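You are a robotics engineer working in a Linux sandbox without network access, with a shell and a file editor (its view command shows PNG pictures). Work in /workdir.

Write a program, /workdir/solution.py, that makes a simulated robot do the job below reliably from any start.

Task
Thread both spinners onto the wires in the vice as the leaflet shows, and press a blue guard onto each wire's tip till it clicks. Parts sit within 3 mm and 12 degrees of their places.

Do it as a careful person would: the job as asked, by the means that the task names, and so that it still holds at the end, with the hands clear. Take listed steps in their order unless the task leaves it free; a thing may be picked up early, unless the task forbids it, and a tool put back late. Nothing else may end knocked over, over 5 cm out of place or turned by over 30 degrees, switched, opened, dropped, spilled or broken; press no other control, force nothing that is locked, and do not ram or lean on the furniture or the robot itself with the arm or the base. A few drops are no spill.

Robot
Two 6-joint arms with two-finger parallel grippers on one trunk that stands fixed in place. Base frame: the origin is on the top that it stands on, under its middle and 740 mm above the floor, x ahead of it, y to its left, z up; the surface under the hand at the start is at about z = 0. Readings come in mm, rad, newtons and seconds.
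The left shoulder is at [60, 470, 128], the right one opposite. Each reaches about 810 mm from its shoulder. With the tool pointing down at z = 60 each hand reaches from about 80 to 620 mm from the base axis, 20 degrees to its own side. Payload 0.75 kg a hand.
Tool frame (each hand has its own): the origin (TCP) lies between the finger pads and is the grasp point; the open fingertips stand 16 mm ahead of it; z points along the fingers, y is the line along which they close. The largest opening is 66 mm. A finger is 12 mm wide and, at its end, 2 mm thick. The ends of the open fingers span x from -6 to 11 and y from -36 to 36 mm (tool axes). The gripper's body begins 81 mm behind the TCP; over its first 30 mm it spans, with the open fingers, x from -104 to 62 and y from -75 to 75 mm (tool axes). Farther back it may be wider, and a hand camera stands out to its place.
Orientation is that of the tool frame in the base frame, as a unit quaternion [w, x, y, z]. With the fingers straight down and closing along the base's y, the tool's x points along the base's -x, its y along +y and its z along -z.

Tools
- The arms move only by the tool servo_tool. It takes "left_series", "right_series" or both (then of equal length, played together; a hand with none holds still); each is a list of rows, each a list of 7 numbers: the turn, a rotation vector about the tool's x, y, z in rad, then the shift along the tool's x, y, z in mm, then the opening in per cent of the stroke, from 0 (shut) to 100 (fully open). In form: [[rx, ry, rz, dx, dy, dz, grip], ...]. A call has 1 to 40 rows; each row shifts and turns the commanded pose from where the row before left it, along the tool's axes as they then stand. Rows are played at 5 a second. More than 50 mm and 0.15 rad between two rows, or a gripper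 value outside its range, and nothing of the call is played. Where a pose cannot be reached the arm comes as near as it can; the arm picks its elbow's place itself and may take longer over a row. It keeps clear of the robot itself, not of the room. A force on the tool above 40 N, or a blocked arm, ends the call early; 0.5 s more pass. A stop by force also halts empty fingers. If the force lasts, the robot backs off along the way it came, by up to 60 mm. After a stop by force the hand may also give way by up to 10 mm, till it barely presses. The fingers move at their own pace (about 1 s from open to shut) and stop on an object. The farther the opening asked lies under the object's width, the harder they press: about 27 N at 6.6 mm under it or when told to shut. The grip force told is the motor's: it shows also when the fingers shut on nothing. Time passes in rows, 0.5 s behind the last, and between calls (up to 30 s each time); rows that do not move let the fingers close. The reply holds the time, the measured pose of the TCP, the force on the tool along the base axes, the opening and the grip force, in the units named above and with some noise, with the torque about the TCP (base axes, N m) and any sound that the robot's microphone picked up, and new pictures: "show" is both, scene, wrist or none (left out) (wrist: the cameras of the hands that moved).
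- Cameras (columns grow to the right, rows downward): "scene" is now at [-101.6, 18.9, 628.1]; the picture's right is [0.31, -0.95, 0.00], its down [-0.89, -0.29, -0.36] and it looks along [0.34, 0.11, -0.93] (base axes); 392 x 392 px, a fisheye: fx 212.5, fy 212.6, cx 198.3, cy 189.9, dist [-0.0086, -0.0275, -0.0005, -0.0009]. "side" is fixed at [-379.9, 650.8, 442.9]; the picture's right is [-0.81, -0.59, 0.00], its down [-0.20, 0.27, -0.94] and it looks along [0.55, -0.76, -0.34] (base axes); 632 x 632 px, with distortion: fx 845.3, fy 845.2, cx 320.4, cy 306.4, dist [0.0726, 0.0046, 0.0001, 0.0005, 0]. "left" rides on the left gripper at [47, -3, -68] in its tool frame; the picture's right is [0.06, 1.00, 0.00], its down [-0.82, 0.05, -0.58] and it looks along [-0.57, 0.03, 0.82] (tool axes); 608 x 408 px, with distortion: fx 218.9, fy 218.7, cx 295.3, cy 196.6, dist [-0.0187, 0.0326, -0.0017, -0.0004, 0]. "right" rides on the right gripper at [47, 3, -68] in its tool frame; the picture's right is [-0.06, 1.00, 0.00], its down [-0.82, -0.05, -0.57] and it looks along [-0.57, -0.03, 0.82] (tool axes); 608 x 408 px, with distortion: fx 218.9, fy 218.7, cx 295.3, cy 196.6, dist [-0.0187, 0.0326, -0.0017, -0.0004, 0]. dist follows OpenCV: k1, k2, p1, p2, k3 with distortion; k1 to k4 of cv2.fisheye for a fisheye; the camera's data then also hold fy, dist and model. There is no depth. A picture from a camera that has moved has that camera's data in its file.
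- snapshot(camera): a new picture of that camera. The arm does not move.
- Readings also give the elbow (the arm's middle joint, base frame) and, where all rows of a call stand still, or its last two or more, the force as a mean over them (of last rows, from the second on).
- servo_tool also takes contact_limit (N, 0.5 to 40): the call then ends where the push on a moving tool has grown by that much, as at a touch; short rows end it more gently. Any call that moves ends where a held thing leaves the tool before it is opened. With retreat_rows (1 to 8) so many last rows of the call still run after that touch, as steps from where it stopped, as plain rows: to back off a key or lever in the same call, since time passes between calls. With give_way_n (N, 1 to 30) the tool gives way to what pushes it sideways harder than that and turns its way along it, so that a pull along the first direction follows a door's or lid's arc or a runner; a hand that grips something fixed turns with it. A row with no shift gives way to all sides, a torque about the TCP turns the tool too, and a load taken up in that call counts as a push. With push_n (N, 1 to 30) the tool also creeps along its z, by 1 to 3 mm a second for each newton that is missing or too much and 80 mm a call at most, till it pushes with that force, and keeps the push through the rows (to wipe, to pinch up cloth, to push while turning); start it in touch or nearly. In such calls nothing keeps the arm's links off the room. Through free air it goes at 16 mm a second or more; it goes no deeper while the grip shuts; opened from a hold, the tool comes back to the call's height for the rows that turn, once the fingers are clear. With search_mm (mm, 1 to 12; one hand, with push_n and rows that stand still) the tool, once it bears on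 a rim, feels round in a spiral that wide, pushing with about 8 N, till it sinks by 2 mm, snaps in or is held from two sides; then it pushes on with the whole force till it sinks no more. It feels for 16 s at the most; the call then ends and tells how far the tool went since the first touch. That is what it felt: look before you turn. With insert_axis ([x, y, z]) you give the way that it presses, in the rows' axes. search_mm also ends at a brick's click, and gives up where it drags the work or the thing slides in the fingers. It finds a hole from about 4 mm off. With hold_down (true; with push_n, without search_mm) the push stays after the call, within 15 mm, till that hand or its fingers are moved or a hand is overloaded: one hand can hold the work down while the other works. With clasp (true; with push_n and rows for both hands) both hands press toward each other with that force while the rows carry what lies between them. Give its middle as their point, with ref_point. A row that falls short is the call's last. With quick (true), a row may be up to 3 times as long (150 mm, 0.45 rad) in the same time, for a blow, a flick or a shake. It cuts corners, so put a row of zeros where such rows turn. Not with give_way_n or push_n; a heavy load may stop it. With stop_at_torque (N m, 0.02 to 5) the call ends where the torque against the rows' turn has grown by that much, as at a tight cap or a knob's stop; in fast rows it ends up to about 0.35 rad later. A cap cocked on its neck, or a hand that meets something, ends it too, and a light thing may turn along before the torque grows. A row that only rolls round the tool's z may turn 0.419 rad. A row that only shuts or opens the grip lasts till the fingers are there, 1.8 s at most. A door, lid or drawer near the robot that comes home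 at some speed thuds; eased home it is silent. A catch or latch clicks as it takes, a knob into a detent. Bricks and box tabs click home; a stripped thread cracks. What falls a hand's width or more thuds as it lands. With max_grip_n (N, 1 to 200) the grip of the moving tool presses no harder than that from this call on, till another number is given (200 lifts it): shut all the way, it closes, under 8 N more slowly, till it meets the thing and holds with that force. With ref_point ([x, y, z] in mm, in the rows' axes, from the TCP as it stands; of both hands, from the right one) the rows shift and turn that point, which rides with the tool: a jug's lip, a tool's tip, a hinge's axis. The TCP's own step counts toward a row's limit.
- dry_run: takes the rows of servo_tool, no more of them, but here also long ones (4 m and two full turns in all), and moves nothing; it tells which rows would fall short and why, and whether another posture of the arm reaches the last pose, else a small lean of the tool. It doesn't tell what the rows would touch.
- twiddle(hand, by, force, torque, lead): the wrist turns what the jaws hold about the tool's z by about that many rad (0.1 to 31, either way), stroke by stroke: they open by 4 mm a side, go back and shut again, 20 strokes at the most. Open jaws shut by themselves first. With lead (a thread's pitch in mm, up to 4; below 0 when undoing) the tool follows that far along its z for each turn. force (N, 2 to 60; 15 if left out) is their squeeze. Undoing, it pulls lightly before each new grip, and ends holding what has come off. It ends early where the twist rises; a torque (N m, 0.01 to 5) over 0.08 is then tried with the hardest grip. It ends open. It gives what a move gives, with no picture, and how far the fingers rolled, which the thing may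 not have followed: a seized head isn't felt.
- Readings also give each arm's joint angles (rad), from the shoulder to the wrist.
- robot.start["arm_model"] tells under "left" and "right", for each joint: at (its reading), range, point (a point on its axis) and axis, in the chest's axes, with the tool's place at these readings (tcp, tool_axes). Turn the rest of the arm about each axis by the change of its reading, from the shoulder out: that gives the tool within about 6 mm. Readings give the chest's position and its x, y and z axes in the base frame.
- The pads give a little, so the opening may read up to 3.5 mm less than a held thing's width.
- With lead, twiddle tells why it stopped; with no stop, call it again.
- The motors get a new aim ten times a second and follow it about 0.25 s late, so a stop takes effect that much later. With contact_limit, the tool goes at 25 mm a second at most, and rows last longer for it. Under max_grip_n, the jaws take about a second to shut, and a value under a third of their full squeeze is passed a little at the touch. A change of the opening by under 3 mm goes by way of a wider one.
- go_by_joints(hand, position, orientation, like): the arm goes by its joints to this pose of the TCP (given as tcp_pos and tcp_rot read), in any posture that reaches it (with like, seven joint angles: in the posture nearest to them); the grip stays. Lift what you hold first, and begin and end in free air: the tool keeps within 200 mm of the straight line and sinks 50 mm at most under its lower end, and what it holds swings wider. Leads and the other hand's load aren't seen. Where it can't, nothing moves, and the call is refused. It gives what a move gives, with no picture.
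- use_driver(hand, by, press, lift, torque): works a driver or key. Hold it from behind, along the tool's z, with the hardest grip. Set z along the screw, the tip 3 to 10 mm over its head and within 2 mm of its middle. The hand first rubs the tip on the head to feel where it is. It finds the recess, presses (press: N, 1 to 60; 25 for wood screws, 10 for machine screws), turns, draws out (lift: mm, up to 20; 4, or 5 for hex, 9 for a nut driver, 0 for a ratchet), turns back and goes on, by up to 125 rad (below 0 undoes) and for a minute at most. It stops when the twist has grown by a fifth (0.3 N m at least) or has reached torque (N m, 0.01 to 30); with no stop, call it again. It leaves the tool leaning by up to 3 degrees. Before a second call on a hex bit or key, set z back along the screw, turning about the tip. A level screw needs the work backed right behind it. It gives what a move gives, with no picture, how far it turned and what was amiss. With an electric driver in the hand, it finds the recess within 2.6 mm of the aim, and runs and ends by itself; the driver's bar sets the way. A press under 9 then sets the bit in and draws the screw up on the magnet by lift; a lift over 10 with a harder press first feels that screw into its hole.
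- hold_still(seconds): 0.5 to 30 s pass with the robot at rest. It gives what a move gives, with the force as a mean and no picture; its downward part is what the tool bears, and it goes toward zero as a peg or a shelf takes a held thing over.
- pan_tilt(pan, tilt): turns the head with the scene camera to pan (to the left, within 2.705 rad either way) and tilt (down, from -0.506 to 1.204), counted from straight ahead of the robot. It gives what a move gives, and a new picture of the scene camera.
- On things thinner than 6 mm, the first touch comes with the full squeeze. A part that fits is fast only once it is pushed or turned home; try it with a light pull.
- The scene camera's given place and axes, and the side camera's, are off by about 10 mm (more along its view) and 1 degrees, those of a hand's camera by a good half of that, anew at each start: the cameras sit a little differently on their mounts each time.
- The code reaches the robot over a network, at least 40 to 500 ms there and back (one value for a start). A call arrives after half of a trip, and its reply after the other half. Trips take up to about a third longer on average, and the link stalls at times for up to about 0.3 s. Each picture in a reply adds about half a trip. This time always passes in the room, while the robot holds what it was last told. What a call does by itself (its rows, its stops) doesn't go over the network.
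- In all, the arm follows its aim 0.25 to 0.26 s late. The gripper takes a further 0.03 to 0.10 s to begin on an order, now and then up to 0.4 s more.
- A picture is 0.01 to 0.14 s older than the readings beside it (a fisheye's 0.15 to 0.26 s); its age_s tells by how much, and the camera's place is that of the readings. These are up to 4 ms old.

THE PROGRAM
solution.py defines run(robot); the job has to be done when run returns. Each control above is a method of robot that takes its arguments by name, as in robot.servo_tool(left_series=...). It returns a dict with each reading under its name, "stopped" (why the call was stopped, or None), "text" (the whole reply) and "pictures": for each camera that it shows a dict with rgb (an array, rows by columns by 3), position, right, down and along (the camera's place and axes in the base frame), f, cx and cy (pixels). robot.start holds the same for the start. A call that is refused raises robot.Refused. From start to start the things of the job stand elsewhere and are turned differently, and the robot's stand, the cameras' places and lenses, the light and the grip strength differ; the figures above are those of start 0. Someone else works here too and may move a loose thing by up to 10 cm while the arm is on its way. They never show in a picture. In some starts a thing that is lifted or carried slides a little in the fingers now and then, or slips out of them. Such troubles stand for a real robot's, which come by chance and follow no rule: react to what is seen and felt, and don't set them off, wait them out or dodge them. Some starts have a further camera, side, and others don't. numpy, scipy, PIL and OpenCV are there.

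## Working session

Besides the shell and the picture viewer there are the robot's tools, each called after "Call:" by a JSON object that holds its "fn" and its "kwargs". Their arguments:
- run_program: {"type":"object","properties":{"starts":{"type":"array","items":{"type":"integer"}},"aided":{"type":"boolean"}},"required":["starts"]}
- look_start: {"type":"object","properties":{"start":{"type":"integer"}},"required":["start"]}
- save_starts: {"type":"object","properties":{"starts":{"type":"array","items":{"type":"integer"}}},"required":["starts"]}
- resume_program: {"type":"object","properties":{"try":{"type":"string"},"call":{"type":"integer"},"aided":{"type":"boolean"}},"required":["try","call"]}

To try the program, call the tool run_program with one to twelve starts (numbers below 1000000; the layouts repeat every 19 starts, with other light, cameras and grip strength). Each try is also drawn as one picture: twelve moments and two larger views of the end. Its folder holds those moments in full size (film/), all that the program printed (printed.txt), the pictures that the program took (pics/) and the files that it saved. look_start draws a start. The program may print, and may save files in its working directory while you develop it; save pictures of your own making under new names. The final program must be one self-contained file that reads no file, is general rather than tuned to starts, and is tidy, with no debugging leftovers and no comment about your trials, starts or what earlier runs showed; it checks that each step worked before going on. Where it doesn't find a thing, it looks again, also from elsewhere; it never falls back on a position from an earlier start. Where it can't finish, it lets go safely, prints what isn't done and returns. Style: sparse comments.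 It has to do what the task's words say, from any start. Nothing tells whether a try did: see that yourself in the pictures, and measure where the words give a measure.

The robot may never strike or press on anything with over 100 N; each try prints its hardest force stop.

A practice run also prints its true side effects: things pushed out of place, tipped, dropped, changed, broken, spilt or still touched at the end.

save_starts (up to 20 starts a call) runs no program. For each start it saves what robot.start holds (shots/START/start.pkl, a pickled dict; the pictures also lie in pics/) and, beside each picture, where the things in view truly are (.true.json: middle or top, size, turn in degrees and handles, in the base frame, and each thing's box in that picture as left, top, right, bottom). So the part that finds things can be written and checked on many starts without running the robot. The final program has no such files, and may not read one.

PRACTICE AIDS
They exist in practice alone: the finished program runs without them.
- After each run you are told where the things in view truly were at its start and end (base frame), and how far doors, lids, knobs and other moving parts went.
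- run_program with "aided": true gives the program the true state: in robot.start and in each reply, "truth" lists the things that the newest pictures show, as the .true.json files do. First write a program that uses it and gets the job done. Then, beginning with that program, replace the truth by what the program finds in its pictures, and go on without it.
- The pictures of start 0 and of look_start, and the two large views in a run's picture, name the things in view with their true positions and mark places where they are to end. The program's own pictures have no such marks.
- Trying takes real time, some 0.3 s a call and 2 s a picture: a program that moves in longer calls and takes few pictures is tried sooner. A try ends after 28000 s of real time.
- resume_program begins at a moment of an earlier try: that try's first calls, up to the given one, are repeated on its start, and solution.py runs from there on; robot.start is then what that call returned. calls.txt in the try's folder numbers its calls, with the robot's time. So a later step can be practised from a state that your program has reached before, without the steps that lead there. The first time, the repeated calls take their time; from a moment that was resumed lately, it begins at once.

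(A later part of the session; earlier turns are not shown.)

```bash
cd /workdir && cat src/g_hand.py src/h_survey.py src/i_find.py
```

```text
# Errors of an arm: the pose of its base, the zeros of its joints, the pose of its tool.
DOUBT = np.diag(np.r_[15, 15, 2, 0.005, 0.006, 0.015, 0.01, 0.007, 0.008, 0.03, 0.03, 0.04,
                      0.5, 0.5, 0.7, 0.004, 0.004, 0.004] ** 2)


class Hand:
    """One arm with its gripper and camera; it learns the arm's errors from every picture of the kit."""

    def __init__(self, robot, name, room):
        self.robot, self.name, self.room = robot, name, room
        s = 1 if name == 'right' else -1
        self.sign, self.shoulder = np.array([s, 1, 1, s, 1, s]), np.array([60, -470 * s, 128.0])
        self.root = room.base @ frame(p=self.shoulder)
        self.errors, self.doubt = np.zeros(18), DOUBT
        self.mount = self.given_mount = inverse(self.read(robot.start)) @ camera_frame(robot.start['pictures'][name])
        self.rest = backward(frame(tool_axes(np.pi, 0), [210, 100 * s, 140]))
        self.aim, self.drift = self.q + sag(self.q), np.inf
        self.goal, self.lag, self.sense, self.rounds = np.zeros(6), np.zeros(6), np.ones(6), 0
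        self.opening, self.load, self.other = OPEN, None, None

    def read(self, reply):
        w, x, y, z = reply[self.name + '_tcp_rot']
        T = frame(Rotation.from_quat([x, y, z, w]).as_matrix(), reply[self.name + '_tcp_pos'])
        q = np.delete(reply[self.name + '_joint angles'], 2) * self.sign
        weight = 1 / np.array([0.06] * 3 + [0.0008] * 3)
        miss = gap(frame(p=-self.shoulder) @ T, forward(q)) * weight
        self.q = q + np.linalg.lstsq(np.vstack([jacobian(q) * weight[:, None], np.eye(6) / 0.0004]),
                                     np.r_[miss, np.zeros(6)], rcond=None)[0]
        self.width = reply[self.name + '_width']
        return T

    def pose(self, q=None, errors=None):
        q, e = self.q if q is None else q, self.errors if errors is None else errors
        return nudge(self.root, e[:6]) @ forward(q + e[6:12]) @ nudge(np.eye(4), e[12:])

    def posture(self, T):
        e = self.errors
        q = backward(inverse(nudge(self.root, e[:6])) @ T @ inverse(nudge(np.eye(4), e[12:])))
        if q is not None and all(np.all((a > LOW) & (a < HIGH)) for a in (q, q - e[6:12])):
            return q - e[6:12]
        return None

    def balls(self, postures, opening=None):
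        """Centres and radii of spheres that cover the gripper, what it holds, and the arm."""
        axes, elbow, wrist, tcp = links(np.atleast_2d(postures) + self.errors[6:12])
        balls = hand_balls(opening or max(self.width, self.opening))
        if self.load and not opening:
            balls = np.vstack([balls, self.load.balls()])
        t = np.linspace(0, 1, 7)[:, None]
        centres = np.concatenate([tcp[:, None] + balls[:, :3] @ axes[5].transpose(0, 2, 1),
                                  elbow[:, None] * (1 - t) + wrist[:, None] * t,
                                  np.array([[0, 0, 230], [0, -35, 300], [0, 35, 300]]) @ axes[1].transpose(0, 2, 1)], 1)
        return carry(nudge(self.root, self.errors[:6]), centres), np.r_[balls[:, 3], [36] * 10]

    def clearance(self, postures, opening=None, skip=(), alone=False, pad=3):
        """Free room round the arm at each posture; all that is bulkier than the fingers is padded."""
        centres, radii = self.balls(postures, opening)
        radii = radii + pad * (radii > 15)
        free = (self.room.distance(centres, skip) - radii).min(1)
        if not alone:
            theirs, sizes = self.other.balls(self.other.q)
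            free = np.minimum(free, (to_rods(centres, theirs[0], theirs[0], sizes) - radii).min(1))
        folded = np.linalg.norm(centres[:, 3, None] - centres[:, -10:-4], axis=-1).min(1) < 55
        return np.where(folded, -1, free)

    def look(self, picture, q=None):
        """The picture as a view placed by the kit's edges; the arm's errors are learnt on the way."""
        q = self.q if q is None else q
        guess = self.pose(q) @ self.mount
        rates = np.array([gap(self.pose(q, self.errors + 1e-5 * e) @ self.mount, guess) for e in np.eye(18)]).T / 1e-5
        spread = rates @ self.doubt @ rates.T + np.diag(np.array([0.6] * 3 + [0.0025] * 3) ** 2)
        view = self.view(picture, guess, self.width)
        blur = np.sqrt(np.trace(spread[:3, :3])) + 220 * np.sqrt(np.trace(spread[3:, 3:]))
        reaches = [r for r in (44, 30, 16, 8) if r < 2.5 * blur] + [4, 3]
        beads = [p.T[:3, 3] for p in self.room.parts if p.on_peg]
        information, view.matched = locate(view, np.linalg.inv(spread), reaches, beads)
        if view.matched > 30:
            gain = self.doubt @ rates.T
            self.errors = self.errors + gain @ np.linalg.solve(spread, gap(view.T, guess))
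            self.doubt = self.doubt - gain @ np.linalg.solve(np.eye(6) + information @ spread, information) @ gain.T
        view.tool = view.T @ inverse(self.mount)
        view.slack = self.pose(q) @ inverse(view.tool)
        keep(T=view.T, tool=view.tool, q=q, hand=self.name, width=self.width, matched=view.matched, load=self.load and (self.load.name, self.load.grip), sum=int(np.sum(picture['rgb'], dtype=np.int64)))
        return view

    def view(self, picture, T, opening):
        view = View(picture, T)
        for side in (-1, 1):
            for piece in finger(side, opening):
                view.paint(view.hidden, carry(T @ inverse(self.mount), piece), 2)
        return view

    def snap(self):
        return self.look(self.play([], show=True)['pictures'][self.name])

    def play(self, postures, show=False, wait=0):
        """Command the postures one after the other; gives the last reply."""
        poses = [forward(q) for q in stride([self.aim, *postures])]
        steps = [inverse(a) @ b for a, b in zip(poses, poses[1:])] + [np.eye(4)] * (wait + show)
        rows = [[*rotvec(T[:3, :3]).tolist(), *T[:3, 3].tolist(), float(100 * self.opening / OPEN)] for T in steps]
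        self.drift += len(rows)
        while rows:
            last = {'show': 'wrist'} if show and len(rows) <= 40 else {}
            reply = self.robot.servo_tool(**{self.name + '_series': rows[:40]}, **last)
            rows = rows[40:]
            self.heed(reply)
        self.aim = postures[-1] if len(postures) else self.aim
        return reply

    def heed(self, reply):
        self.read(reply)
        self.other.read(reply)
        self.room.sounds += re.findall(r'\b(snap|pop)\b', reply['text'])
        faults = [reply['stopped']] if reply['stopped'] else re.findall('.*(?:out of reach|leant on).*', reply['text'])
        if faults:
            self.aim, self.drift = self.q + sag(self.q), np.inf
            raise Trouble(faults[0])

    def resync(self):
        """Make the commanded pose known again, by ordering the arm to where it is."""
        T = forward(self.aim)
        x, y, z, w = Rotation.from_matrix(T[:3, :3]).as_quat().tolist()
        with suppress(self.robot.Refused):
            self.heed(self.robot.go_by_joints(hand=self.name, position=(T[:3, 3] + self.shoulder).tolist(),
                                              orientation=[w, x, y, z], like=np.insert(self.aim * self.sign, 2, 0).tolist()))
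            self.drift = 0

    def lifted(self, q, height=250):
        T = self.pose(q)
        for rise in np.linspace(max(height - T[2, 3], 0), 0, 8):
            above = self.posture(frame(p=rise * EZ) @ T)
            if above is not None:
                return above
        return q

    def route(self, start, goal, margin, tries):
        """Postures that lead from start to goal through free air; None if none are found."""
        ends = self.clearance([start, goal])

        def free(way):
            path = stride(way, 0.35)
            tcp = links(path)[3]
            room = np.minimum(*(e - 1.5 + 0.2 * np.linalg.norm(tcp - p, axis=1) for e, p in zip(ends, tcp[[0, -1]])))
            return np.all(self.clearance(path) >= np.minimum(margin, room))

        a, b = self.lifted(start), self.lifted(goal)
        low_a, low_b = (self.lifted(q, self.pose(q)[2, 3] + 50) for q in (start, goal))
        ways = [[], [low_b], [low_a], [low_a, low_b], [b], [a], [a, b], [a, self.rest, b]]
        rng = np.random.default_rng(0)
        for _ in range(tries):
            spread = rng.uniform(0.2, 1) * np.array([0.5, 0.5, 0.5, 0.6, 0.5, 1])
            via = [np.clip(q + rng.normal(0, spread) - [0, 0.2, -0.1, 0, 0, 0], LOW, HIGH) for q in (a, (a + b) / 2, b)]
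            ways.append([[a, low_a][rng.integers(2)], *[via[1:2], via[::2]][rng.integers(2)], [b, low_b][rng.integers(2)]])
        return next(([start, *way, goal] for way in ways if free([start, *way, goal])), None)

    def travel(self, goal, show=False, margin=18):
        if self.drift == np.inf or self.drift > 400 and not self.load and self.clearance(self.q)[0] > 20:
            self.resync()
        start = self.aim - sag(self.aim)
        way = self.route(start, goal, margin, 0)
        if goal is not self.rest and (way is None or self.clearance(goal)[0] < margin) and self.other.park():
            way = None
        way = way or self.route(start, goal, margin, 40) or self.route(start, goal, margin / 2, 150)
        if way is None:
            raise Trouble('no free way for the %s arm' % self.name)
        reply = self.play([q + sag(q) for q in stride(way)[1:]], show)
        return self.look(reply['pictures'][self.name]) if show else reply

    def park(self):
        return np.abs(self.q - self.rest).max() > 0.1 and self.travel(self.rest)

    def reachable(self, T):
        q = self.posture(T)
        if q is None:
            raise Trouble('out of reach of the %s arm' % self.name)
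        return q

    def approach(self, target, up, tolerance, tries=7):
        """Come down onto a pose, again and again, till the command allows for the joints' friction."""
        goal = self.reachable(target)
        way = goal - self.reachable(frame(p=16 * up) @ target)
        if np.abs(goal - self.goal).max() > 0.03:
            self.sense, self.lag, self.rounds = np.where(way < 0, -1, 1), np.zeros(6), 0
        self.goal, drag = goal, self.sense * FRICTION
        for _ in range(tries):
            end = goal + sag(goal) + self.lag + drag
            top = end - self.sense * np.maximum(way * self.sense, 0.012) - 2 * drag
            self.play([(self.aim + top) / 2, top, *(top + t * (end - top) for t in (0, 0.45, 0.72, 0.87, 0.95, 1))], wait=1)
            miss = (self.pose() - target)[:3, 3]
            note('approach', miss, 1e3 * (goal - self.q))
            if across(miss, up) < tolerance and abs(miss @ up) < 1.5 + tolerance:
                return
            self.rounds += 1
            self.lag = self.lag + max(0.9 / self.rounds, 0.4) * np.clip(goal - self.q, -0.025, 0.025)
        if np.linalg.norm(miss) > 8:
            raise Trouble('the %s arm is held back' % self.name)

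    def glide(self, shift, step=4.0, show=False, wait=0):
        """Go on in a straight line from where the last approach or glide ended."""
        start, count = self.pose(self.goal), int(np.linalg.norm(shift) / step) + 1
        path = np.array([self.reachable(frame(p=shift * t) @ start) for t in np.linspace(0, 1, count + 1)])
        sense = np.clip(np.gradient(path, axis=0) * count / np.linalg.norm(shift) / 0.0003, -1, 1)
        bias = sense * FRICTION + np.maximum(sense * self.sense, 0) * self.lag
        self.goal = path[-1]
        return self.play([q + sag(q) + b for q, b in zip(path, bias)], show, wait)

    def grip(self, opening, push=0.0):
        """Move the fingers, with the joints' commands in the middle of their friction but for a share of their push."""
        easy = self.q + sag(self.q)
        self.play([easy + push * (self.aim - easy)])
        self.opening = opening
        self.play([], wait=1)
        self.goal, self.lag = self.q, np.zeros(6)

    def rise(self, height):
        """Go straight up from where the hand is, as far toward that height as the arm reaches."""
        self.goal, self.lag = self.q, np.zeros(6)
        shift = self.pose(self.lifted(self.q, height))[2, 3] - self.pose()[2, 3]
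        if shift > 2:
            self.glide(shift * EZ, 8)

    def vantage(self, point, slope, distance, seen_from=()):
        """A posture near the present one from which the open hand's camera sees a point, `slope` off the vertical."""
        options = []
        for azimuth in np.arange(0, 360, 20) * DEG:
            ray = rot(EZ * azimuth) @ rot(EY * slope) @ EZ
            again = sum(3 * ramp(unit(eye - point) @ ray, 0.6, 1) for eye in seen_from)
            for turn, tilt in ((0, 0), (0, 0.35), (0.5, 0.2), (-0.5, 0.2), (np.pi, 0)):
                R = tool_axes(azimuth + turn, 0.85 + slope if turn == np.pi else 0.6 - slope + tilt)
                q = self.posture(frame(R, point + distance * ray - R @ self.mount[:3, 3]))
                if q is not None:
                    options.append((np.abs(q - self.q) @ [2, 2, 2, 1, 1, 0.5] + again + abs(turn) % np.pi + tilt, q, ray))
        for _, q, ray in sorted(options, key=lambda option: option[0]):
            sight_line = point + np.linspace(25, distance, 20)[:, None] * ray
            if self.clearance(q, OPEN, alone=True)[0] > 14 and self.room.distance(sight_line).min() > 4:
                return q
        return None


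def sag(q):
    """What a command needs on top of a posture to bear the arm's weight."""
    return np.array([0, -3.4e-5 * np.hypot(*links(q)[2][:2]), -0.009, 0, 0, 0])


def calibrate(hand, shift):
    """Look at the kit from three postures, to learn the camera's mount and the arm's errors."""
    side, shots = np.sign(hand.shoulder[1]), []
    hand.errors, hand.doubt = np.zeros(18), DOUBT
    for u, v, heading, lean in ((-60, 230, 180, 0), (-60, 110, 180 - 50 * side, 5), (-20, 200, 180 + 50 * side, -5)):
        for back in np.linspace(0, 1, 6):
            place = np.array([u + shift, side * v, 260.0])
            goal = hand.posture(frame(tool_axes(heading * DEG, lean * DEG), place + back * (hand.pose(hand.rest)[:3, 3] - place)))
            if goal is not None and hand.clearance(goal)[0] > 35:
                hand.travel(goal, margin=35)
                shots.append((hand.play([], show=True)['pictures'][hand.name], hand.q))
                break
    bright = dict(shots[0][0], rgb=np.max([picture['rgb'] for picture, _ in shots], 0))
    hand.mount, fit = fit_mount(View(bright, hand.given_mount), hand.given_mount)
    views = [hand.look(*shot) for shot in shots]
    note('calibrated', hand.name, fit, [int(v.matched) for v in views])
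    return fit > 0.5 and min(view.matched for view in views) > 80


def sight(view, points):
    """How well a view shows things at these points, from 0 to 1."""
    ray = view.eye - points
    distance = np.linalg.norm(ray, axis=-1)
    over_vice = np.zeros(len(points), bool)
    for z in (20, VICE_TOP + 3):
        passing = points + ray * (np.maximum(z - points[:, 2], 0) / ray[:, 2])[:, None]
        over_vice |= np.all((passing[:, :2] > VICE[0] - 5) & (passing[:, :2] < VICE[1] + 5), 1) & (points[:, 2] < VICE_TOP)
    seen = np.all([view.shows(view.project(points + d), 8) for d in 12 * np.array([EX, -EX, EY, -EY])], 0)
    return seen * ~over_vice * ramp(distance, 380, 230) * ramp(ray[:, 2] / distance, 0.5, 0.8)


def plan_survey(hands, points, rng, most):
    """Postures whose pictures together show the points several times over."""
    options = []
    for hand in hands:
        probe = hand.view(hand.robot.start['pictures'][hand.name], hand.mount, OPEN)
        for _ in range(250):
            place = points[rng.integers(len(points))] * [1, 1, 0] + rng.normal(0, [70, 70, 0]) + rng.uniform(110, 230) * EZ
            toward = hand.root[:3, 3] - place
            heading = np.arctan2(toward[1], toward[0]) + rng.uniform(-1.6, 1.6)
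            q = hand.posture(frame(tool_axes(heading, rng.uniform(0, 0.45)), place))
            if q is not None and q[2] > 0.6 and hand.clearance(q, alone=True)[0] > 25:
                probe.T = hand.pose(q) @ hand.mount
                options.append((hand, q, sight(probe, points)))
    chosen, covered = [], np.zeros(len(points))
    while options and len(chosen) < most:
        gains = [(shown * 0.4 ** covered).mean() for _, _, shown in options]
        if max(gains) < 0.012:
            break
        hand, q, shown = options.pop(int(np.argmax(gains)))
        chosen.append((hand, q))
        covered += shown
    return chosen


def survey(hands, points, rng, most):
    chosen, views = plan_survey(hands, points, rng, most), []
    for hand in hands:
        todo, hand.opening = [q for h, q in chosen if h is hand], OPEN
        while todo:
            q = todo.pop(int(np.argmin([np.abs(q - hand.q) @ [3, 3, 3, 1, 1, 1] for q in todo])))
            with suppress(Trouble):
                views.append(hand.travel(q, show=True))
    return views


def best_views(views, point, count):
    rated = sorted(((sight(view, point[None])[0], i) for i, view in enumerate(views)), reverse=True)
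    return [views[i] for quality, i in rated[:count] if quality > 0.25 * rated[0][0] > 0]


def from_above(views, points, measure):
    """Mean over the views of something measured on their pictures of a level grid."""
    total, weight = 0, 0.15
    for view in views:
        shown = cv2.resize(sight(view, points[::3, ::3].reshape(-1, 3)).reshape(points[::3, ::3].shape[:2]), points.shape[1::-1])
        if shown.any():
            total, weight = total + shown * measure(np.log(sample(view.rgb, view.project(points)) + 12)), weight + shown
    return np.float32(total / weight + np.zeros(points.shape[:2]))


def find_leaflet(views):
    """The foot of the leaflet as u = a + b v."""
    u, v = np.mgrid[140:245:1.0, -200:170:2.0]
    rise = from_above(views, np.dstack([u, v, 0 * u + 2]), lambda c: np.clip(np.gradient(c[..., 0], axis=0), -0.06, 0.06))
    lines = np.mgrid[155:230:1.0, -0.07:0.071:0.005].reshape(2, -1).T
    score = sample(rise, np.dstack(np.broadcast_arrays(np.arange(u.shape[1]), lines @ [np.ones(u.shape[1]), v[0]] - 140))).mean(1)
    return lines[np.argmax(score)] if score.max() > 0.012 else None


def oddness(colour):
    coarse = np.clip((colour - 2.4) * 78, 0, 255).astype(np.uint8)
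    return np.sqrt(np.minimum(np.linalg.norm(np.float32(coarse) - cv2.medianBlur(coarse, 19), axis=-1) / 78, 0.6))


def spots(views, room, on_vice):
    """Places where something small lies, each with how plain it is and the best middle and heading for a blade."""
    cell, corner = 1.5, np.array([-260, -460])
    u, v = np.mgrid[corner[0]:230:cell, corner[1]:460:cell]
    points = np.dstack([u, v, 0 * u + (VICE_TOP + 7 if on_vice else 11)])
    odd = cv2.GaussianBlur(from_above(views, points, oddness) ** 2, (0, 0), 2)
    odd -= np.maximum(*(median_filter(odd, size) for size in ((1, 71), (71, 1))))
    for place in [*PEGS, *(p.T[:2, 3] for p in room.parts if p.T is not None)]:
        odd *= ramp(np.hypot(u - place[0], v - place[1]), 4, 9)
    peaks = (odd == cv2.dilate(odd, np.ones((9, 9)))) & (odd > 0.1)
    peaks &= (u < room.leaflet[0] + room.leaflet[1] * v - 7) | (abs(v + 12) > 245)
    peaks &= on_vice == (to_box(points[..., :2], *VICE) == 0)
    bars = np.mgrid[-15:16:3, -15:16:3, 0:np.pi:np.pi / 12].reshape(3, -1).T
    along = np.linspace(-22, 22, 12)[:, None] * np.c_[np.cos(bars[:, 2]), np.sin(bars[:, 2])][:, None]
    for place, plain in sorted(zip(points[peaks], odd[peaks]), key=lambda peak: -peak[1])[:40]:
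        if room.distance(place + 12 * EZ, fixed=True) > 4:
            cover = sample(odd, ((place[:2] + bars[:, None, :2] + along - corner) / cell)[..., ::-1])
            yield place, plain, bars[np.argmax(np.sqrt(np.maximum(cover, 0)).mean(1))] + [*place[:2], 0]


def award(claims, room, wanted):
    """Give each wanted part the best pose claimed for its name where no other part lies."""
    for _, name, T, views in sorted(claims, key=lambda claim: -claim[0]):
        part = next((p for p in wanted if p.name == name and p.T is None), None)
        rods = [rod for p in room.parts if p.T is not None for rod in p.rods()]
        if part and not (rods and to_rods(T[None, :3, 3], *map(np.array, zip(*rods)))[0] < 4):
            part.T, part.views, part.last_seen, part.inspected = T, views, T[:3, 3], False


def find_beads(views, room, wanted):
    beads, claims = [part for part in wanted if part.kind == 'bead' and part.T is None], []
    for u, v in PEGS:
        place = frame(p=[u, v, BEAD_Z])
        near = best_views(views, place[:3, 3], 4)
        for part in {part.name: part for part in beads}.values():
            if near and part.takes(part.tint(near, place)):
                share = part.fit(near, place, [1, 1, 0.3, 0.01, 0.01, 0.01], (4, 3))[1]
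                claims += [(share, part.name, place, near)] * int(share > 0.28)
    award(claims, room, beads)
    for part in beads:
        part.on_peg = part.T is not None


def find_parts(views, room, wanted):
    find_beads(views, room, wanted)
    kinds, claims = {part.name: part for part in wanted if part.T is None}.values(), []
    for place, plain, bar in [*spots(views, room, False), *spots(views, room, True)]:
        near = best_views(views, place, 4)
        colour = Part('white bead').tint(near, frame(p=place))
        for part in kinds:
            shape = part.shape
            middle, headings = (bar, bar[2:]) if shape.wings else (place, np.arange(4) * np.pi / 4)
            starts = [shape.resting(R, middle) for R in shape.attitudes(headings)]
            if near and (part.takes(colour) or part.takes(part.tint(near, starts[0]))):
                T, share = part.rest(near, starts, (7, 4, 3))
                if share > 0.33 and share + plain > 0.56 and part.takes(part.tint(near, T)):
                    claims.append((share + min(plain, 0.25) + 0.2 * shape.wings, part.name, T, near))
    award(claims, room, wanted)
```

```bash
cd /workdir && cat src/j_plan.py src/l_run.py dev/x3.py dev/spy.py dev/build.sh dev/h.py dev/ti.py
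```

```text
class Grasp:
    """A way to take a resting part. `axes` are the tool's in the part's frame, `held` the same once the fingers
    have squared it, with the part right way up for the wire."""

    def __init__(self, part, axes, held, gape):
        self.choice, T, shape = (axes, held, gape), part.T, part.shape
        R = T[:3, :3] @ axes
        self.width = np.ptp(shape.vertices @ held[:, 1] if abs(held[0, 1]) > 0.5 else shape.pieces[0] @ held[:, 1])
        self.opening = min(self.width + gape, OPEN)
        self.up = unit(EZ - R[2, 1] * R[:, 1])
        self.tool = frame(R, T[:3, 3] - R @ PINCH)
        tips = carry(self.tool, [(x, y * (self.opening + 3) / 2, FINGERTIP) for x in (-1.6, 8.3) for y in (-1, 0, 1)])
        self.short = max(0, *(floor_at(tip) + 1.5 - tip[2] for tip in tips))
        self.tool[:3, 3] += self.short * self.up
        self.grip = frame(held.T, carry(inverse(self.tool), T[:3, 3]) * [1, 0, 1])
        self.hover = (carry(T, shape.pieces[0]) @ self.up).max() - (tips @ self.up).min() - self.short + 3
        self.threads = abs(held[2, 1]) < 0.1
        slant, lean = np.arctan2(R[2, 0], -R[2, 2]), np.arctan2(held[2, 0], -held[2, 2])
        squaring = np.arccos(min(abs(axes[:, 1] @ held[:, 1]), 1)) * shape.wings
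        self.cost = ((slant - 0.2) ** 2 + 0.5 * (lean - 0.35) ** 2 * self.threads + 0.1 * self.short + 2 * abs(R[2, 1])
                     + 3 * squaring + 3 * (self.width > 30) + 0.3 * (14 - gape))

    def at(self, height):
        return frame(p=height * self.up) @ self.tool


def grasps(part):
    shape, R = part.shape, part.T[:3, :3]
    level = np.arctan2(R[2, 1], R[2, 0]) if not shape.wings and abs(R[2, 2]) < 0.99 else 0
    choices = []
    for heading in level + np.arange(0, 360, 90 if shape.wings else 15) * DEG:
        for lean in np.arange(-128, 129, 8) * DEG:
            held = tool_axes(heading, lean)
            by_hub = shape.wings and abs(held[1, 1]) > 0.5
            for held in [held, rot(EX * np.pi / 2) @ held][:1 + by_hub]:
                for flip in (0, np.pi)[:2 - shape.polar]:
                    for roll in (0, -0.2, 0.2, -0.4, 0.4)[:5 if by_hub else 1]:
                        axes = rot((EX if shape.wings else rot(EZ * level)[:, 1]) * (flip + roll)) @ held
                        if R[2] @ axes[:, 2] < -0.72 and abs(R[2] @ axes[:, 1]) < (0.45 if shape.wings else 0.14):
                            choices.append((axes, held))
    if not shape.wings and abs(R[2, 2]) < 0.99:
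        for heading in np.arctan2(R[1, 2], R[0, 2]) + np.arange(90, 450, 15 if part.kind == 'bead' else 180) * DEG:
            choices += [(R.T @ tool_axes(heading, lean),) * 2 for lean in np.arange(-40, 41, 10) * DEG]
    found = [Grasp(part, axes, held, gape) for axes, held in choices for gape in (14, 8)]
    return sorted((grasp for grasp in found if grasp.short < 4.5), key=lambda grasp: grasp.cost)


def strain(postures):
    """A cost for coming near the joints' limits."""
    return (ramp(np.minimum(postures - LOW, HIGH - postures), 0.3, 0) ** 2).sum(-1).max()


def pick_cost(hand, part, grasp):
    postures = []
    for height in (0, 5, grasp.hover, grasp.hover + 18, grasp.hover + 40):
        postures.append(hand.posture(grasp.at(height)))
        if postures[-1] is None:
            return np.inf
    bare = hand.clearance(postures, grasp.opening, [part], alone=True, pad=-3)
    if bare[0] < 0.3 or bare[1:].min() < 2:
        return np.inf
    free = hand.clearance(postures, grasp.opening, [part], alone=True)
    tight = 2 * ramp(free[1], 6, 2) + 2 * ramp(free[2:].min(), 14, 2) ** 2 + 0.6 * max(-free.min(), 0)
    return grasp.cost + strain(np.array(postures)) + tight


def thread_ways(hand, part, grip, width, wire):
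    """Ways to bring a held part down a wire, as (cost, the part's axes, height of its middle when it is let go)."""
    shape, ways = part.shape, []
    if abs(grip[1, 2]) > 0.55:
        return ways
    grip = squared(grip, shape.half)
    seat = wire.seat(part) + {'guard': -2, 'blade': 1}.get(part.kind, 4)
    heights = np.r_[wire.tip[2] + shape.half + np.array([35, 4]), np.linspace(wire.tip[2] - shape.half - 6, seat, 12)]
    if part.kind == 'guard' or seat > heights[2]:
        heights = np.r_[heights[:2], seat]
    bulk = hand_balls(width)
    bulk = bulk[bulk[:, 1] == 0]
    for yaw in np.arange(90, 450, 180 if shape.wings else 15) * DEG:
        postures = []
        for z in heights:
            tool = wire.at(z, rot(EZ * yaw)) @ inverse(grip)
            q = hand.posture(tool)
            if q is None or (to_rods(carry(tool, bulk[:, :3]), *map(np.array, zip(*wire.rods()))) - bulk[:, 3]).min() < 8:
                break
            postures.append(q)
        if len(postures) >= 3:
            free = hand.clearance(postures, width + 10, [wire, part, *wire.stack], alone=True)
            count = int(np.argmin(np.r_[free, 0] > 6))
            if count == len(heights) or count >= 3 and not shape.wings:
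                fall = heights[count - 1] - seat
                cost = strain(np.array(postures[:count])) + ramp(free[:count].min(), 25, 6) ** 2 + (fall / 60) ** 2
                ways.append((cost, rot(EZ * yaw), heights[count - 1]))
    return sorted(ways, key=lambda way: way[0])


def choose(hands, part, wire):
    """The cheapest hand and grasp that take the part from where it lies onto the wire (with no wire: anywhere)."""
    best, onward = (np.inf, None, None), {}
    for grasp in grasps(part):
        for hand in hands:
            key = hand, tuple(np.round(grasp.choice[1][2], 2)), grasp.width > 30
            if grasp.cost + onward.get(key, 0) >= best[0] or wire and not grasp.threads:
                continue
            cost = pick_cost(hand, part, grasp)
            if wire and cost < best[0] and key not in onward:
                ways = thread_ways(hand, part, grasp.grip, grasp.width, wire)
                onward[key] = ways[0][0] if ways else np.inf
            if cost + onward.get(key, 0) < best[0]:
                best = cost + onward.get(key, 0), hand, grasp
    return best[1:]


def run(robot):
    job = Job(robot)
    try:
        job.work()
        print('Both spinners are threaded and their guards have clicked home.')
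    except (Trouble, robot.Refused) as trouble:
        print('Stopped: %s. Not done: %s.' % (trouble, ', '.join(job.missing()) or 'the last check of the blades'))
    finally:
        job.withdraw()


plain_run = run


def run(robot):
    import traceback
    try:
        plain_run(Spy(robot))
        note('END')
    except Exception:
        note('CRASH', traceback.format_exc())
        print(traceback.format_exc()[-600:])


import os, pickle, time
NOTES = open('notes.txt', 'w')
SPY = []


def note(*a):
    f = lambda x: np.array2string(np.asarray(x), precision=2, suppress_small=True, separator=' ', max_line_width=200) if isinstance(x, np.ndarray) else '%.2f' % x if isinstance(x, (float, np.floating)) else '[' + ' '.join(map(f, x)) + ']' if isinstance(x, (list, tuple)) else str(x)
    NOTES.write('%d t%.0f ' % (SPY[0].n - 1, SPY[0].t) + ' '.join(map(f, a)).replace('  ', ' ').replace('  ', ' ') + '\n'); NOTES.flush()


def keep(**kw):
    pickle.dump(dict(kw, n=SPY[0].n - 1), SPY[0].extra); SPY[0].extra.flush()


class Spy:
    def __init__(self, robot):
        self.robot, self.Refused, self.start = robot, robot.Refused, robot.start
        self.file = open('log.pkl', 'wb'); self.extra = open('extra.pkl', 'wb'); self.n = 0; self.t = 0; SPY.append(self)
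        self.keep('start', {}, robot.start)

    def keep(self, name, kw, r):
        r = dict(r); pics = {}; self.t = r.get('t', self.t)
        for c, p in r.get('pictures', {}).items():
            pics[c] = dict(p, rgb=None, sum=int(np.asarray(p['rgb'], np.int64).sum()))
        r['pictures'] = pics
        pickle.dump(dict(r, name=name, kw=kw, n=self.n), self.file); self.file.flush(); self.n += 1
        if r.get('stopped') or 'heard' in r.get('text', ''): note('!!', r.get('stopped'), [l for l in r['text'].split('\n') if 'heard' in l])

    def __getattr__(self, name):
        def call(**kw):
            r = getattr(self.robot, name)(**kw); self.keep(name, kw, r); return r
        return call
#!/bin/bash
# build.sh [extra dev files...]: solution.py = src/* + extras
cd /workdir; cat src/*.py "$@" > solution.py; python3 -m py_compile solution.py
import sys,glob,os,pickle,time
sys.path.insert(0,'/workdir/dev')
from logs import *
for f in sorted(glob.glob('/workdir/src/*.py')): exec(compile(open(f).read(),f,'exec'),globals())
note=lambda *a:None; keep=lambda **k:None
np.set_printoptions(precision=2,suppress=True,linewidth=170)
CS=(3,4,8,9,12,13,14,16)
def kit0(L):
    X0=[t['centre'][0] for t in L[0]['truth'] if t['name']=='white bead'][0]; return frame(p=[X0-23,-51,0])
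def crop(im,c,r):
    im=cv2.copyMakeBorder(im,2*r,2*r,2*r,2*r,0); x,y=np.clip(np.round(c).astype(int),-r,np.array(im.shape[1::-1])-3*r)+2*r; return im[y-r:y+r,x-r:x+r]
def views(): return pickle.load(open('/workdir/data/views.pkl','rb'))
def mkview(d):
    v=View(pic(d['pic']),d['T'])
    for side in (-1,1):
        for P in finger(side,d['w']): v.paint(v.hidden,carry(v.T@inverse(d['M']),P),2)
    return v
def aim(v,p,half=16,n=128,up=None):
    """perspective-free patch looking at p, z up"""
    z=unit(p-v.eye); x=unit(np.cross(z,EZ if up is None else up)); y=np.cross(z,x); g=np.linspace(-half,half,n)
    uv=v.project(p+g[None,:,None]*x+g[:,None,None]*y).astype(np.float32)
    return np.clip(cv2.remap(v.rgb,uv,None,cv2.INTER_CUBIC),0,255).astype(np.uint8)
"""replay survey + inspections of job runs against the truth"""
from dev.rv import *
import re,dev.h
from dev.tf import tname
def err(p,T,tr):
    c=[t for t in tr if tname(t)==p.name]
    if not c: return 0,0,0
    t=min(c,key=lambda t:np.linalg.norm(t['p']-T[:3,3])); e=np.linalg.norm(t['p']-T[:3,3]); tilt=np.degrees(np.arccos(np.clip(T[2,2],-1,1)))
    if p.kind=='guard' and e>25: return 0,0,0
    dt=abs(tilt-t['tilt']) if p.shape.polar else min(abs(tilt-t['tilt']),abs(180-tilt-t['tilt']))
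    dy=abs((np.degrees(heading_of(T))-t['yaw']+90)%180-90) if p.shape.wings else 0
    return e,dt,dy
def truths(L,K,a,b):
    out=[]
    for r in L[a:b][::-1]:
        for t in r.get('truth') or []:
            if 'centre' in t and 'tilt' in t: out.append(dict(t,p=carry(K,t['centre'])-[.4,.2,0]))
    return out
def one(run):
    L,D=looks(run); K=inverse(kit0(L)); notes=open('runs/%s/notes.txt'%run).read(); t0=time.time()
    end=int(re.search(r'^(\d+) t\d+ found',notes,re.M).group(1)); cal=[int(x) for x in re.findall(r'^(\d+) t\d+ calibrated',notes,re.M)]
    ns=[n for n in sorted(D) if n<=end]; ns=[n for n in ns if n>max(cal)] if cal else ns[6:]
    V=[mk(D[n]) for n in ns]; parts=[Part(n) for step in LEAFLET for n in step]; room=Room(K,parts)
    lf=find_leaflet(V); room.leaflet=lf if lf is not None else room.leaflet; find_parts(V,room,parts); tr=truths(L,K,0,end+1); out='%s %.0fs: '%(run[-7:],time.time()-t0)
    for p in parts:
        if p.T is None: out+='MISSING '+p.name+'; '; continue
        e=err(p,p.T,tr)
        if e[0]>2 or e[1]>8 or e[2]>5: out+='%s e%.1f d%d y%d; '%(p.name,*e)
    out+='\n      '; low=1
    for n,name in re.findall(r'^(\d+) t\d+ inspect (\w+ \w+)',notes,re.M):
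        n=int(n); first=max(int(x) for x in re.findall(r'^(\d+) t\d+ PICK '+name,notes,re.M) if int(x)<n); ms=[m for m in sorted(D) if first<m<=n]
        tr=truths(L,K,first,n+1); vs=[mk(D[m]) for m in ms]; c=vs[0].T@np.array([0,0,140,1.])
        p=min((p for p in parts if p.name==name and p.T is not None),key=lambda p:np.linalg.norm(p.T[:3,3]-c[:3]),default=None)
        if p is None or err(p,p.T,tr)[0]>12 or np.linalg.norm(p.T[:3,3]-c[:3])>70: continue
        T,share=p.examine(vs); e=err(p,T,tr); low=min(low,share)
        if e[0]>1.8 or e[1]>6 or e[2]>4 or share<.45: out+='[%d %s %dv s%.2f e%.1f d%d y%d] '%(n,name,len(vs),share,*e)
    return out+'%.0fs'%(time.time()-t0)
RUNS=['013_start%d'%s for s in (1,2,3,5)]+['018_start%d'%s for s in (38,41,42,44,46,47,51,52)]
if __name__=='__main__':
    from multiprocessing import Pool
    cv2.setNumThreads(1)
    for o in Pool(2).imap(one,sys.argv[1:] or RUNS): print(o)
```

```bash
cd /workdir && cat src/k_job.py
```

```text
class Job:
    def __init__(self, robot):
        self.robot, self.rng = robot, np.random.default_rng(0)
        self.steps = [[Part(name) for name in step] for step in LEAFLET]
        self.parts = [part for step in self.steps for part in step]
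        self.room, self.hands = None, []

    def prepare(self):
        """Find the kit, calibrate both hands on it and take stock of the parts."""
        for pan, tilt in ((0, 1.15), (-0.3, 1.0), (0.3, 1.0), (0, 0.85)):
            base = find_kit(self.robot.pan_tilt(pan=pan, tilt=tilt)['pictures']['scene'])
            if base is not None:
                break
        else:
            raise Trouble('the board with the vice is not in sight')
        self.room = Room(base, self.parts)
        self.hands = [Hand(self.robot, name, self.room) for name in ('right', 'left')]
        self.hands[0].other, self.hands[1].other = self.hands[::-1]
        for hand in self.hands:
            hand.park()
        for hand in self.hands:
            if not any(calibrate(hand, shift) for shift in (0, 40, -40)):
                raise Trouble('the %s camera cannot make out the kit' % hand.name)
        bases = [nudge(hand.root, hand.errors[:6]) @ frame(p=-hand.shoulder) for hand in self.hands]
        self.room.base = nudge(bases[0], gap(bases[1], bases[0]) / 2)
        views = self.look_over(np.array([20, 0, 0]), [200, 385], 18)
        leaflet = find_leaflet(views)
        if leaflet is not None:
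            self.room.leaflet = leaflet - [2, 0]
        self.identify(views)

    def look_over(self, middle, extent, most):
        u, v = np.mgrid[-1:1:17j, -1:1:33j].reshape(2, -1)
        points = np.array([[*p, floor_at(p) + 8] for p in middle[:2] + np.c_[u, v] * extent])
        points = points[(points[:, 0] > -250) & (points[:, 0] < 225) & (abs(points[:, 1]) < 450)]
        return survey(self.hands, points, self.rng, most)

    def identify(self, views):
        find_parts(views, self.room, [part for part in self.parts if part.T is None])
        note('found', [(p.name, None if p.T is None else p.T[:3, 3].round()) for p in self.parts if p.T is None or p.views and p.views[0] in views])

    def search(self, part):
        """Look for a part where it was last, then farther afield."""
        for middle, extent, most in ((part.last_seen, [120, 120], 6), (np.zeros(3), [230, 440], 22)):
            self.identify(self.look_over(middle, extent, most))
            if part.T is not None:
                return
        raise Trouble('the %s is nowhere to be seen' % part.name)

    def close_ups(self, point, slope, distance, count, views=()):
        """Pictures of a point from different sides, taken one at a time by whichever hand is nearer."""
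        eyes = [view.eye for view in views]
        for _ in range(count):
            for hand in sorted(self.hands, key=lambda hand: np.linalg.norm(hand.pose()[:3, 3] - point)):
                q = hand.vantage(point, slope, distance, eyes)
                if q is not None:
                    hand.opening = OPEN
                    view = hand.travel(q, show=True)
                    eyes.append(view.eye)
                    yield view
                    break

    def inspect(self, part, views):
        """Make sure how a loose part rests, from close pictures."""
        before = part.T
        plain = views and upright(before) and part.kind not in ('bead', 'blade') and part.colour != 'silver'
        views = [*views, *self.close_ups(before[:3, 3], 0.6, 150, 0 if plain else 3 - len(views), views)]
        part.T, share = part.examine(views)
        part.views, part.inspected = views + part.views, True
        note('inspect', part.name, share, gap(part.T, before))
        if share < 0.25:
            part.lose('is no longer where it was')
        return plain and upright(part.T) and before[2, 2] * part.T[2, 2] > 0

    def plan(self, part, wire):
        """A hand and a grasp that suit the wire, or else at least serve to move the part."""
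        hand, grasp = choose(self.hands, part, wire)
        if hand is None and not part.inspected:
            self.inspect(part, [])
            hand, grasp = choose(self.hands, part, wire)
        if hand is None:
            hand, grasp = choose(self.hands, part, None)
        if hand is None:
            part.lose('cannot be taken as it lies')
        note('PICK', part.name, hand.name, 'lean', np.degrees(np.arctan2(grasp.choice[1][2, 0], -grasp.choice[1][2, 2])), 'cost', grasp.cost, grasp.opening, grasp.short, grasp.threads)
        return hand, grasp

    def hover(self, hand, grasp):
        hand.other.park()
        hand.opening = grasp.opening
        return hand.travel(hand.reachable(grasp.at(grasp.hover + 40)), show=True)

    def take(self, hand, part, grasp, view):
        """Come down round a resting part and shut the fingers on it; gives its pose in the tool frame."""
        seen = part.recheck(view, 2)
        for _ in range(4):
            part.T = seen
            grasp = Grasp(part, *grasp.choice)
            hand.approach(view.slack @ grasp.at(grasp.hover), grasp.up, min(1.2, (grasp.opening - grasp.width) / 9))
            view = hand.snap()
            seen = part.recheck(view, 1.5)
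            miss = (seen - part.T + grasp.tool - view.tool)[:3, 3]
            if across(miss, grasp.up) < 1.8:
                break
        else:
            raise Trouble('the fingers did not come over the %s' % part.name)
        hand.glide((miss @ grasp.up) * grasp.up, wait=1)
        note('down', miss, gap(inverse(view.slack) @ hand.pose(), grasp.tool))
        hand.grip(0)
        note('shut', hand.width, grasp.width, gap(inverse(view.slack) @ hand.pose(), grasp.tool))
        if not -4 < hand.width - grasp.width < 2:
            hand.grip(grasp.opening)
            part.lose('was not caught by the fingers')
        return frame(grasp.grip[:3, :3], carry(inverse(hand.pose()) @ view.slack, seen[:3, 3]) * [1, 0, 1])

    def pick(self, part, wire):
        """Lift the part in the way that suits the wire; gives the hand that holds it."""
        hand, grasp = self.plan(part, wire)
        view = self.hover(hand, grasp)
        if not (part.on_peg or part.inspected):
            before = part.T
            part.recheck(view, 2)
            if self.inspect(part, [view]):
                part.T = before
            else:
                hand, grasp = self.plan(part, wire)
                view = self.hover(hand, grasp)
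        part.grip = part.taken = self.take(hand, part, grasp, view)
        part.lay, part.T, part.on_peg, part.inspected, hand.load = part.T[:3, :3], None, False, False, part
        hand.glide(grasp.up * 14, 3)
        hand.glide(grasp.up * (grasp.hover + 16), 10)
        return hand

    def sink(self, hand, part, distance, step):
        reply = hand.glide(-distance * EZ, step, show=True)
        note('  force', reply[hand.name + '_wrist_force'])
        return part.in_hand(hand.look(reply['pictures'][hand.name]))

    def enter(self, hand, part, wire, R):
        """Bring the held part's hole over the tip and a little way onto the wire; gives its pose."""
        half, tip = part.shape.half, wire.tip[2]
        view = hand.travel(hand.reachable(wire.at(tip + half + 35, R) @ inverse(squared(part.grip, half))), show=True)
        part.in_hand(view)
        for attempt in range(7):
            hand.approach(view.slack @ wire.at(tip + half + 5.5, R) @ inverse(squared(part.grip, half)), EZ, 0.6)
            view = hand.snap()
            miss = carry(part.in_hand(view), -half * EZ) - wire.tip
            note('over tip', miss)
            if across(miss) < 0.8 + 0.15 * attempt:
                break
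        else:
            raise Trouble('the %s did not come over the tip' % part.name)
        for depth in (miss[2] + 6, 4):
            T = self.sink(hand, part, max(depth, 2), 2)
            miss = carry(T, -half * EZ) - wire.tip
            note('entered', miss)
            if across(miss) > 2.5:
                break
            if miss[2] < -2.5:
                return T
        raise Trouble('the %s missed the wire' % part.name)

    def lower(self, hand, part, wire, T, low):
        for _ in range(3):
            if T[2, 3] - low > 2.5:
                T = self.sink(hand, part, T[2, 3] - low, 5)
                note('low', T[:3, 3] - wire.at(low)[:3, 3])
                if across(T[:3, 3] - wire.tip) > 3.5:
                    raise Trouble('the %s is beside the wire' % part.name)
        if T[2, 3] > wire.tip[2]:
            raise Trouble('the %s sticks at the tip' % part.name)

    def press(self, hand, part):
        for _ in range(20):
            if self.room.clicked():
                return
            reply = hand.glide(-2.5 * EZ, 1.3)
            note('PRESS', hand.pose(hand.goal)[:3, 3] - hand.pose()[:3, 3], carry(hand.pose(), part.grip[:3, 3]), reply[hand.name + '_wrist_force'], hand.width)
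            if reply[hand.name + '_wrist_force'][2] > 26 and not self.room.clicked():
                break
        raise Trouble('the %s did not click' % part.name)

    def let_go(self, hand, part, wire, push=0.0):
        hand.grip(min(hand.width + 14, OPEN), push)
        hand.load, part.T, part.grip, part.last_seen = None, None, None, wire.tip
        hand.rise(wire.tip[2] + 45)

    def thread(self, hand, part, wire, R, low):
        self.room.sounds.clear()
        T = self.enter(hand, part, wire, R)
        if part.kind == 'guard':
            self.press(hand, part)
        else:
            self.lower(hand, part, wire, T, low)
        self.let_go(hand, part, wire, 0.4 * (part.kind == 'guard'))

    def on_wire(self, part, wire, least=0.4):
        """The part's pose if close pictures show it in its place on the wire, else None."""
        seat = wire.seat(part)
        for view in self.close_ups(wire.at(seat)[:3, 3], 0.7, 165, 3):
            yaws = np.arange(0, 180, 18) * DEG if part.shape.wings else [0]
            T, share, _ = max((part.fit([view], wire.at(seat, rot(EZ * yaw)), [0.7, 0.7, 1.5, 0.05, 0.05, 0.2], (6, 4, 3))
                               for yaw in yaws), key=lambda found: found[1])
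            note('on wire', part.name, share, T[:3, 3] - wire.at(seat)[:3, 3], np.degrees(heading_of(T)), part.takes(part.tint([view], T)))
            if share > least and np.linalg.norm(T[:3, 3] - wire.at(seat)[:3, 3]) < 3.5:
                return wire.at(seat, rot(EZ * heading_of(T)))
        return None

    def straighten(self, part, wire):
        """Turn a blade on its wire till it lies along the vice."""
        for _ in range(4):
            part.T = self.on_wire(part, wire, 0.3)
            if part.T is None:
                raise Trouble('the %s does not show on its wire' % part.name)
            if abs(askew(part.T)) < 7 * DEG:
                return
            with self.retrying():
                turn, (hand, grasp) = -askew(part.T), choose(self.hands, part, None)
                if hand is None:
                    part.lose('cannot be reached on its wire')
                view = self.hover(hand, grasp)
                self.take(hand, part, grasp, view)
                axis, held = view.slack @ wire.at(0), hand.pose()
                postures = [hand.reachable(axis @ frame(rot(EZ * t)) @ inverse(axis) @ held) for t in np.linspace(0, turn, 9)]
                hand.play([q + sag(q) for q in postures], wait=1)
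                self.let_go(hand, part, wire)
        raise Trouble('the %s does not lie along the vice' % part.name)

    def set_down(self, hand, part):
        """Lay the held part on a free patch, upright if the grip allows it."""
        options = []
        for u, v in np.mgrid[-140:150:18, -280:281:20].reshape(2, -1).T:
            patch = np.array([[u + a, v + b, 0.0] for a in (-35, 0, 35) for b in (-35, 0, 35)])
            if len({floor_at(p) for p in patch}) == 1 and floor_at(patch[4]) < VICE_TOP:
                room = self.room.distance(patch + (floor_at(patch[4]) + 12) * EZ).min()
                options.append((np.hypot(u - 55, v) / 200 + ramp(room, 12, 0) * 3 + self.rng.uniform(0, 0.3), patch[4]))
        for R in [np.eye(3)] * int(part.grip[2, 2] < -0.6) + [part.lay]:
            for _, place in sorted(options, key=lambda option: option[0])[:25]:
                for yaw in self.rng.permutation(12) * np.pi / 6:
                    T = part.shape.resting(rot(EZ * yaw) @ R, place)
                    tools = [frame(p=height * EZ) @ T @ inverse(part.grip) for height in (1.5, 14, 32, 50)]
                    postures = [hand.posture(tool) for tool in tools]
                    if all(q is not None for q in postures) and np.all(
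                            hand.clearance(postures, min(hand.width + 12, OPEN), alone=True) > [-1, 8, 10, 12]):
                        note('SET DOWN', part.name, T[:3, 3], T[2, 2])
                        view = hand.travel(postures[3], show=True)
                        hand.approach(view.slack @ tools[1], EZ, 2)
                        hand.glide((carry(view.slack, tools[0][:3, 3]) - hand.pose()[:3, 3]) * EZ - EZ, 3, wait=1)
                        hand.grip(min(hand.width + 12, OPEN))
                        hand.load, part.grip, part.T, part.views, part.last_seen = None, None, T, [], T[:3, 3]
                        return hand.rise(70)
        raise Trouble('there is no free place for the %s' % part.name)

    def recover(self):
        """After a trouble: note what has left the fingers, and lift the hands clear."""
        for hand in self.hands:
            with suppress(Trouble):
                place = hand.pose()[:3, 3]
                if hand.opening == 0:
                    hand.play([], wait=3)
                if hand.load and hand.width < 3:
                    hand.load.grip, hand.load.last_seen, hand.load = None, place, None
                if hand.opening == 0 and not hand.load:
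                    hand.grip(min(hand.width + 24, OPEN))
                hand.rise(245 if min(across(place - wire.tip) for wire in self.room.wires) < 40 and place[2] > 60 else 75)

    @contextmanager
    def retrying(self):
        try:
            yield
        except (Trouble, self.robot.Refused) as trouble:
            print('Trying again:', trouble)
            note('TROUBLE', trouble)
            self.recover()

    def fit_on(self, part, wire):
        misses, least = 0, 0.4
        for _ in range(16):
            with self.retrying():
                hand = next((hand for hand in self.hands if hand.load is part), None)
                if hand is None and part.T is None and across(part.last_seen - wire.tip) < 30:
                    part.T = self.on_wire(part, wire, least)
                    part.inspected = part.T is not None
                    if part.inspected and (part.kind != 'guard' or self.room.clicked()):
                        return wire.stack.append(part)
                if hand is None and part.T is None:
                    least = 0.28
                    self.search(part)
                if hand is None:
                    hand, misses, least = self.pick(part, wire), 0, 0.4
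                ways = thread_ways(hand, part, part.grip, hand.width, wire)
                if ways and misses < 3:
                    misses += 1
                    self.thread(hand, part, wire, *ways[0 if misses < 3 else len(ways) // 2][1:])
                else:
                    self.set_down(hand, part)
        raise Trouble('the %s could not be put on the %s wire' % (part.name, wire.name))

    def work(self):
        self.prepare()
        for step in self.steps:
            for part, wire in zip(step, self.room.wires):
                self.fit_on(part, wire)
                if part.shape.wings and abs(askew(part.T)) > 7 * DEG:
                    self.straighten(part, wire)
        for wire in self.room.wires:
            self.straighten(next(part for part in wire.stack if part.shape.wings), wire)

    def withdraw(self):
        """Put down whatever is still held and take the hands away."""
        for hand in self.hands:
            for _ in range(3):
                with self.retrying():
                    if hand.load:
                        self.set_down(hand, hand.load)
                    hand.park()

    def missing(self):
        done = [part for wire in (self.room.wires if self.room else []) for part in wire.stack]
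        return ['%s on the %s wire' % (part.name, name) for step in self.steps for part, name in zip(step, WIRES) if part not in done]
```

```bash
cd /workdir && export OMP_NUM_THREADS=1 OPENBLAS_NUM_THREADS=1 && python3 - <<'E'
from dev.ed import sub
sub('dev/ti.py',"first=max(int(x) for x in re.findall(r'^(\\d+) t\\d+ PICK '+name,notes,re.M) if int(x)<n);","first=max([n-4]+[int(x) for x in re.findall(r'^(\\d+) t\\d+ PICK '+name,notes,re.M) if int(x)<n]);")
E
cat dev/rv.py dev/logs.py; ls runs shots; df -h /workdir | tail -1; timeout 560 python3 -m dev.ti 018_start38 018_start41 018_start42 018_start44 018_start46 018_start47 018_start51 018_start52
```

```text
from dev.h import *
def looks(run):
    """views of a job run: dict call number -> View"""
    L=load(run); f=open('/workdir/runs/'+run+'/extra.pkl','rb'); by={p['sum']:(r,p) for r in L for p in r.get('pictures',{}).values()}; out={}
    while True:
        try: d=pickle.load(f)
        except EOFError: break
        if 'sum' in d and d['sum'] in by: r,p=by[d['sum']]; out[r['n']]=dict(d,pic=p,reply=r)
    return L,out
def mk(d):
    v=View(pic(d['pic']),d['T']); v.tool=d['tool']; v.matched=0
    for side in (-1,1):
        for P in finger(side,d['width']): v.paint(v.hidden,carry(v.tool,P),2)
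    return v
def draw(v,part,T,im,M=None,col=(255,0,255)):
    for piece in part.shape.pieces:
        P=outline(v,carry(T,piece),1.0)[0]
        for x,y in (M(v.project(P)) if M else v.project(P)):
            if 0<=x<im.shape[1]-1 and 0<=y<im.shape[0]-1: im[int(round(y)),int(round(x))]=col
if __name__=='__main__':
    L,D=looks(sys.argv[1]); ns=[int(a) for a in sys.argv[4:]]
    mont([pic(D[n]['pic'])['rgb'] for n in ns],int(sys.argv[2]),float(sys.argv[3]),labels=ns)
import pickle,glob,os,cv2,numpy as np
def load(d,rgb=True):
    """replies of a try, with the pictures filled in from pics/"""
    d=d if '/' in d else '/workdir/runs/'+d
    out=[];f=open(d+'/log.pkl','rb')
    while True:
        try: out.append(pickle.load(f))
        except EOFError: break
    if rgb:
        idx=d+'/index.pkl'
        if os.path.exists(idx): ix=pickle.load(open(idx,'rb'))
        else:
            ix={int(cv2.imread(p).astype(np.int64).sum()):os.path.basename(p) for p in glob.glob(d+'/pics/*.png')}; pickle.dump(ix,open(idx,'wb'))
        for r in out:
            for c,p in r.get('pictures',{}).items():
                p['file']=d+'/pics/'+ix[p['sum']] if p['sum'] in ix else None
    return out
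def pic(p): return dict(p,rgb=cv2.imread(p['file'])[:,:,::-1].copy())
def mont(ims,cols,sc=1,out='/workdir/v/a.png',labels=None):
    ims=[cv2.resize(np.ascontiguousarray(i[:,:,::-1]) if i.ndim==3 else cv2.cvtColor(i,cv2.COLOR_GRAY2BGR),None,fx=sc,fy=sc,interpolation=cv2.INTER_CUBIC if sc>=1 else cv2.INTER_AREA) if sc!=1 else (np.ascontiguousarray(i[:,:,::-1]) if i.ndim==3 else cv2.cvtColor(i,cv2.COLOR_GRAY2BGR)) for i in ims]
    for i,l in zip(ims,labels or []): cv2.putText(i,str(l),(3,12),0,.42,(255,255,255),1)
    H=max(i.shape[0] for i in ims); W=max(i.shape[1] for i in ims)
    ims=[cv2.copyMakeBorder(i,0,H-i.shape[0],0,W-i.shape[1],0) for i in ims]
    while len(ims)%cols: ims.append(ims[0]*0)
    cv2.imwrite(out,np.vstack([np.hstack(ims[i:i+cols]) for i in range(0,len(ims),cols)]))
def first(r): return pic(list(r['pictures'].values())[0])
runs:
002_start1
003_start1
004_start1
005_start1
005_start20
006_start1
007_start12
007_start13
007_start14
007_start3
007_start8
008_start12
008_start13
008_start14
008_start16
008_start3
008_start4
008_start8
008_start9
009_start0
009_start3
009_start4
009_start6
010_start1
010_start12
010_start13
010_start14
010_start16
010_start18
010_start2
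010_start5
010_start8
010_start9
011_start0
011_start1
012_start0
012_start5
013_start1
013_start2
013_start3
013_start5
014_start2
014_start5
015_start3
015_start5
016_start3
016_start5
017_start5
018_start38
018_start41
018_start42
018_start44
018_start46
018_start47
018_start51
018_start52

shots:
0
1
10
11
12
13
14
15
16
17
18
2
3
4
5
6
7
8
9
/dev/vda        252G  3.0G   79G   4% /
start38 28s: 
      35s
start41 27s: brass bell e1.0 d14 y0; 
      33s
start42 27s: 
      34s
start44 26s: 
      33s
start46 28s: brass body e2.6 d2 y0; 
      37s
start47 29s: 
      [148 silver body 2v s0.32 e2.4 d0 y0] 37s
start51 31s: blue guard e1.6 d8 y0; 
      39s
start52 27s: silver blade e2.2 d23 y2; 
      [326 silver blade 3v s0.58 e1.3 d8 y2] 40s
```

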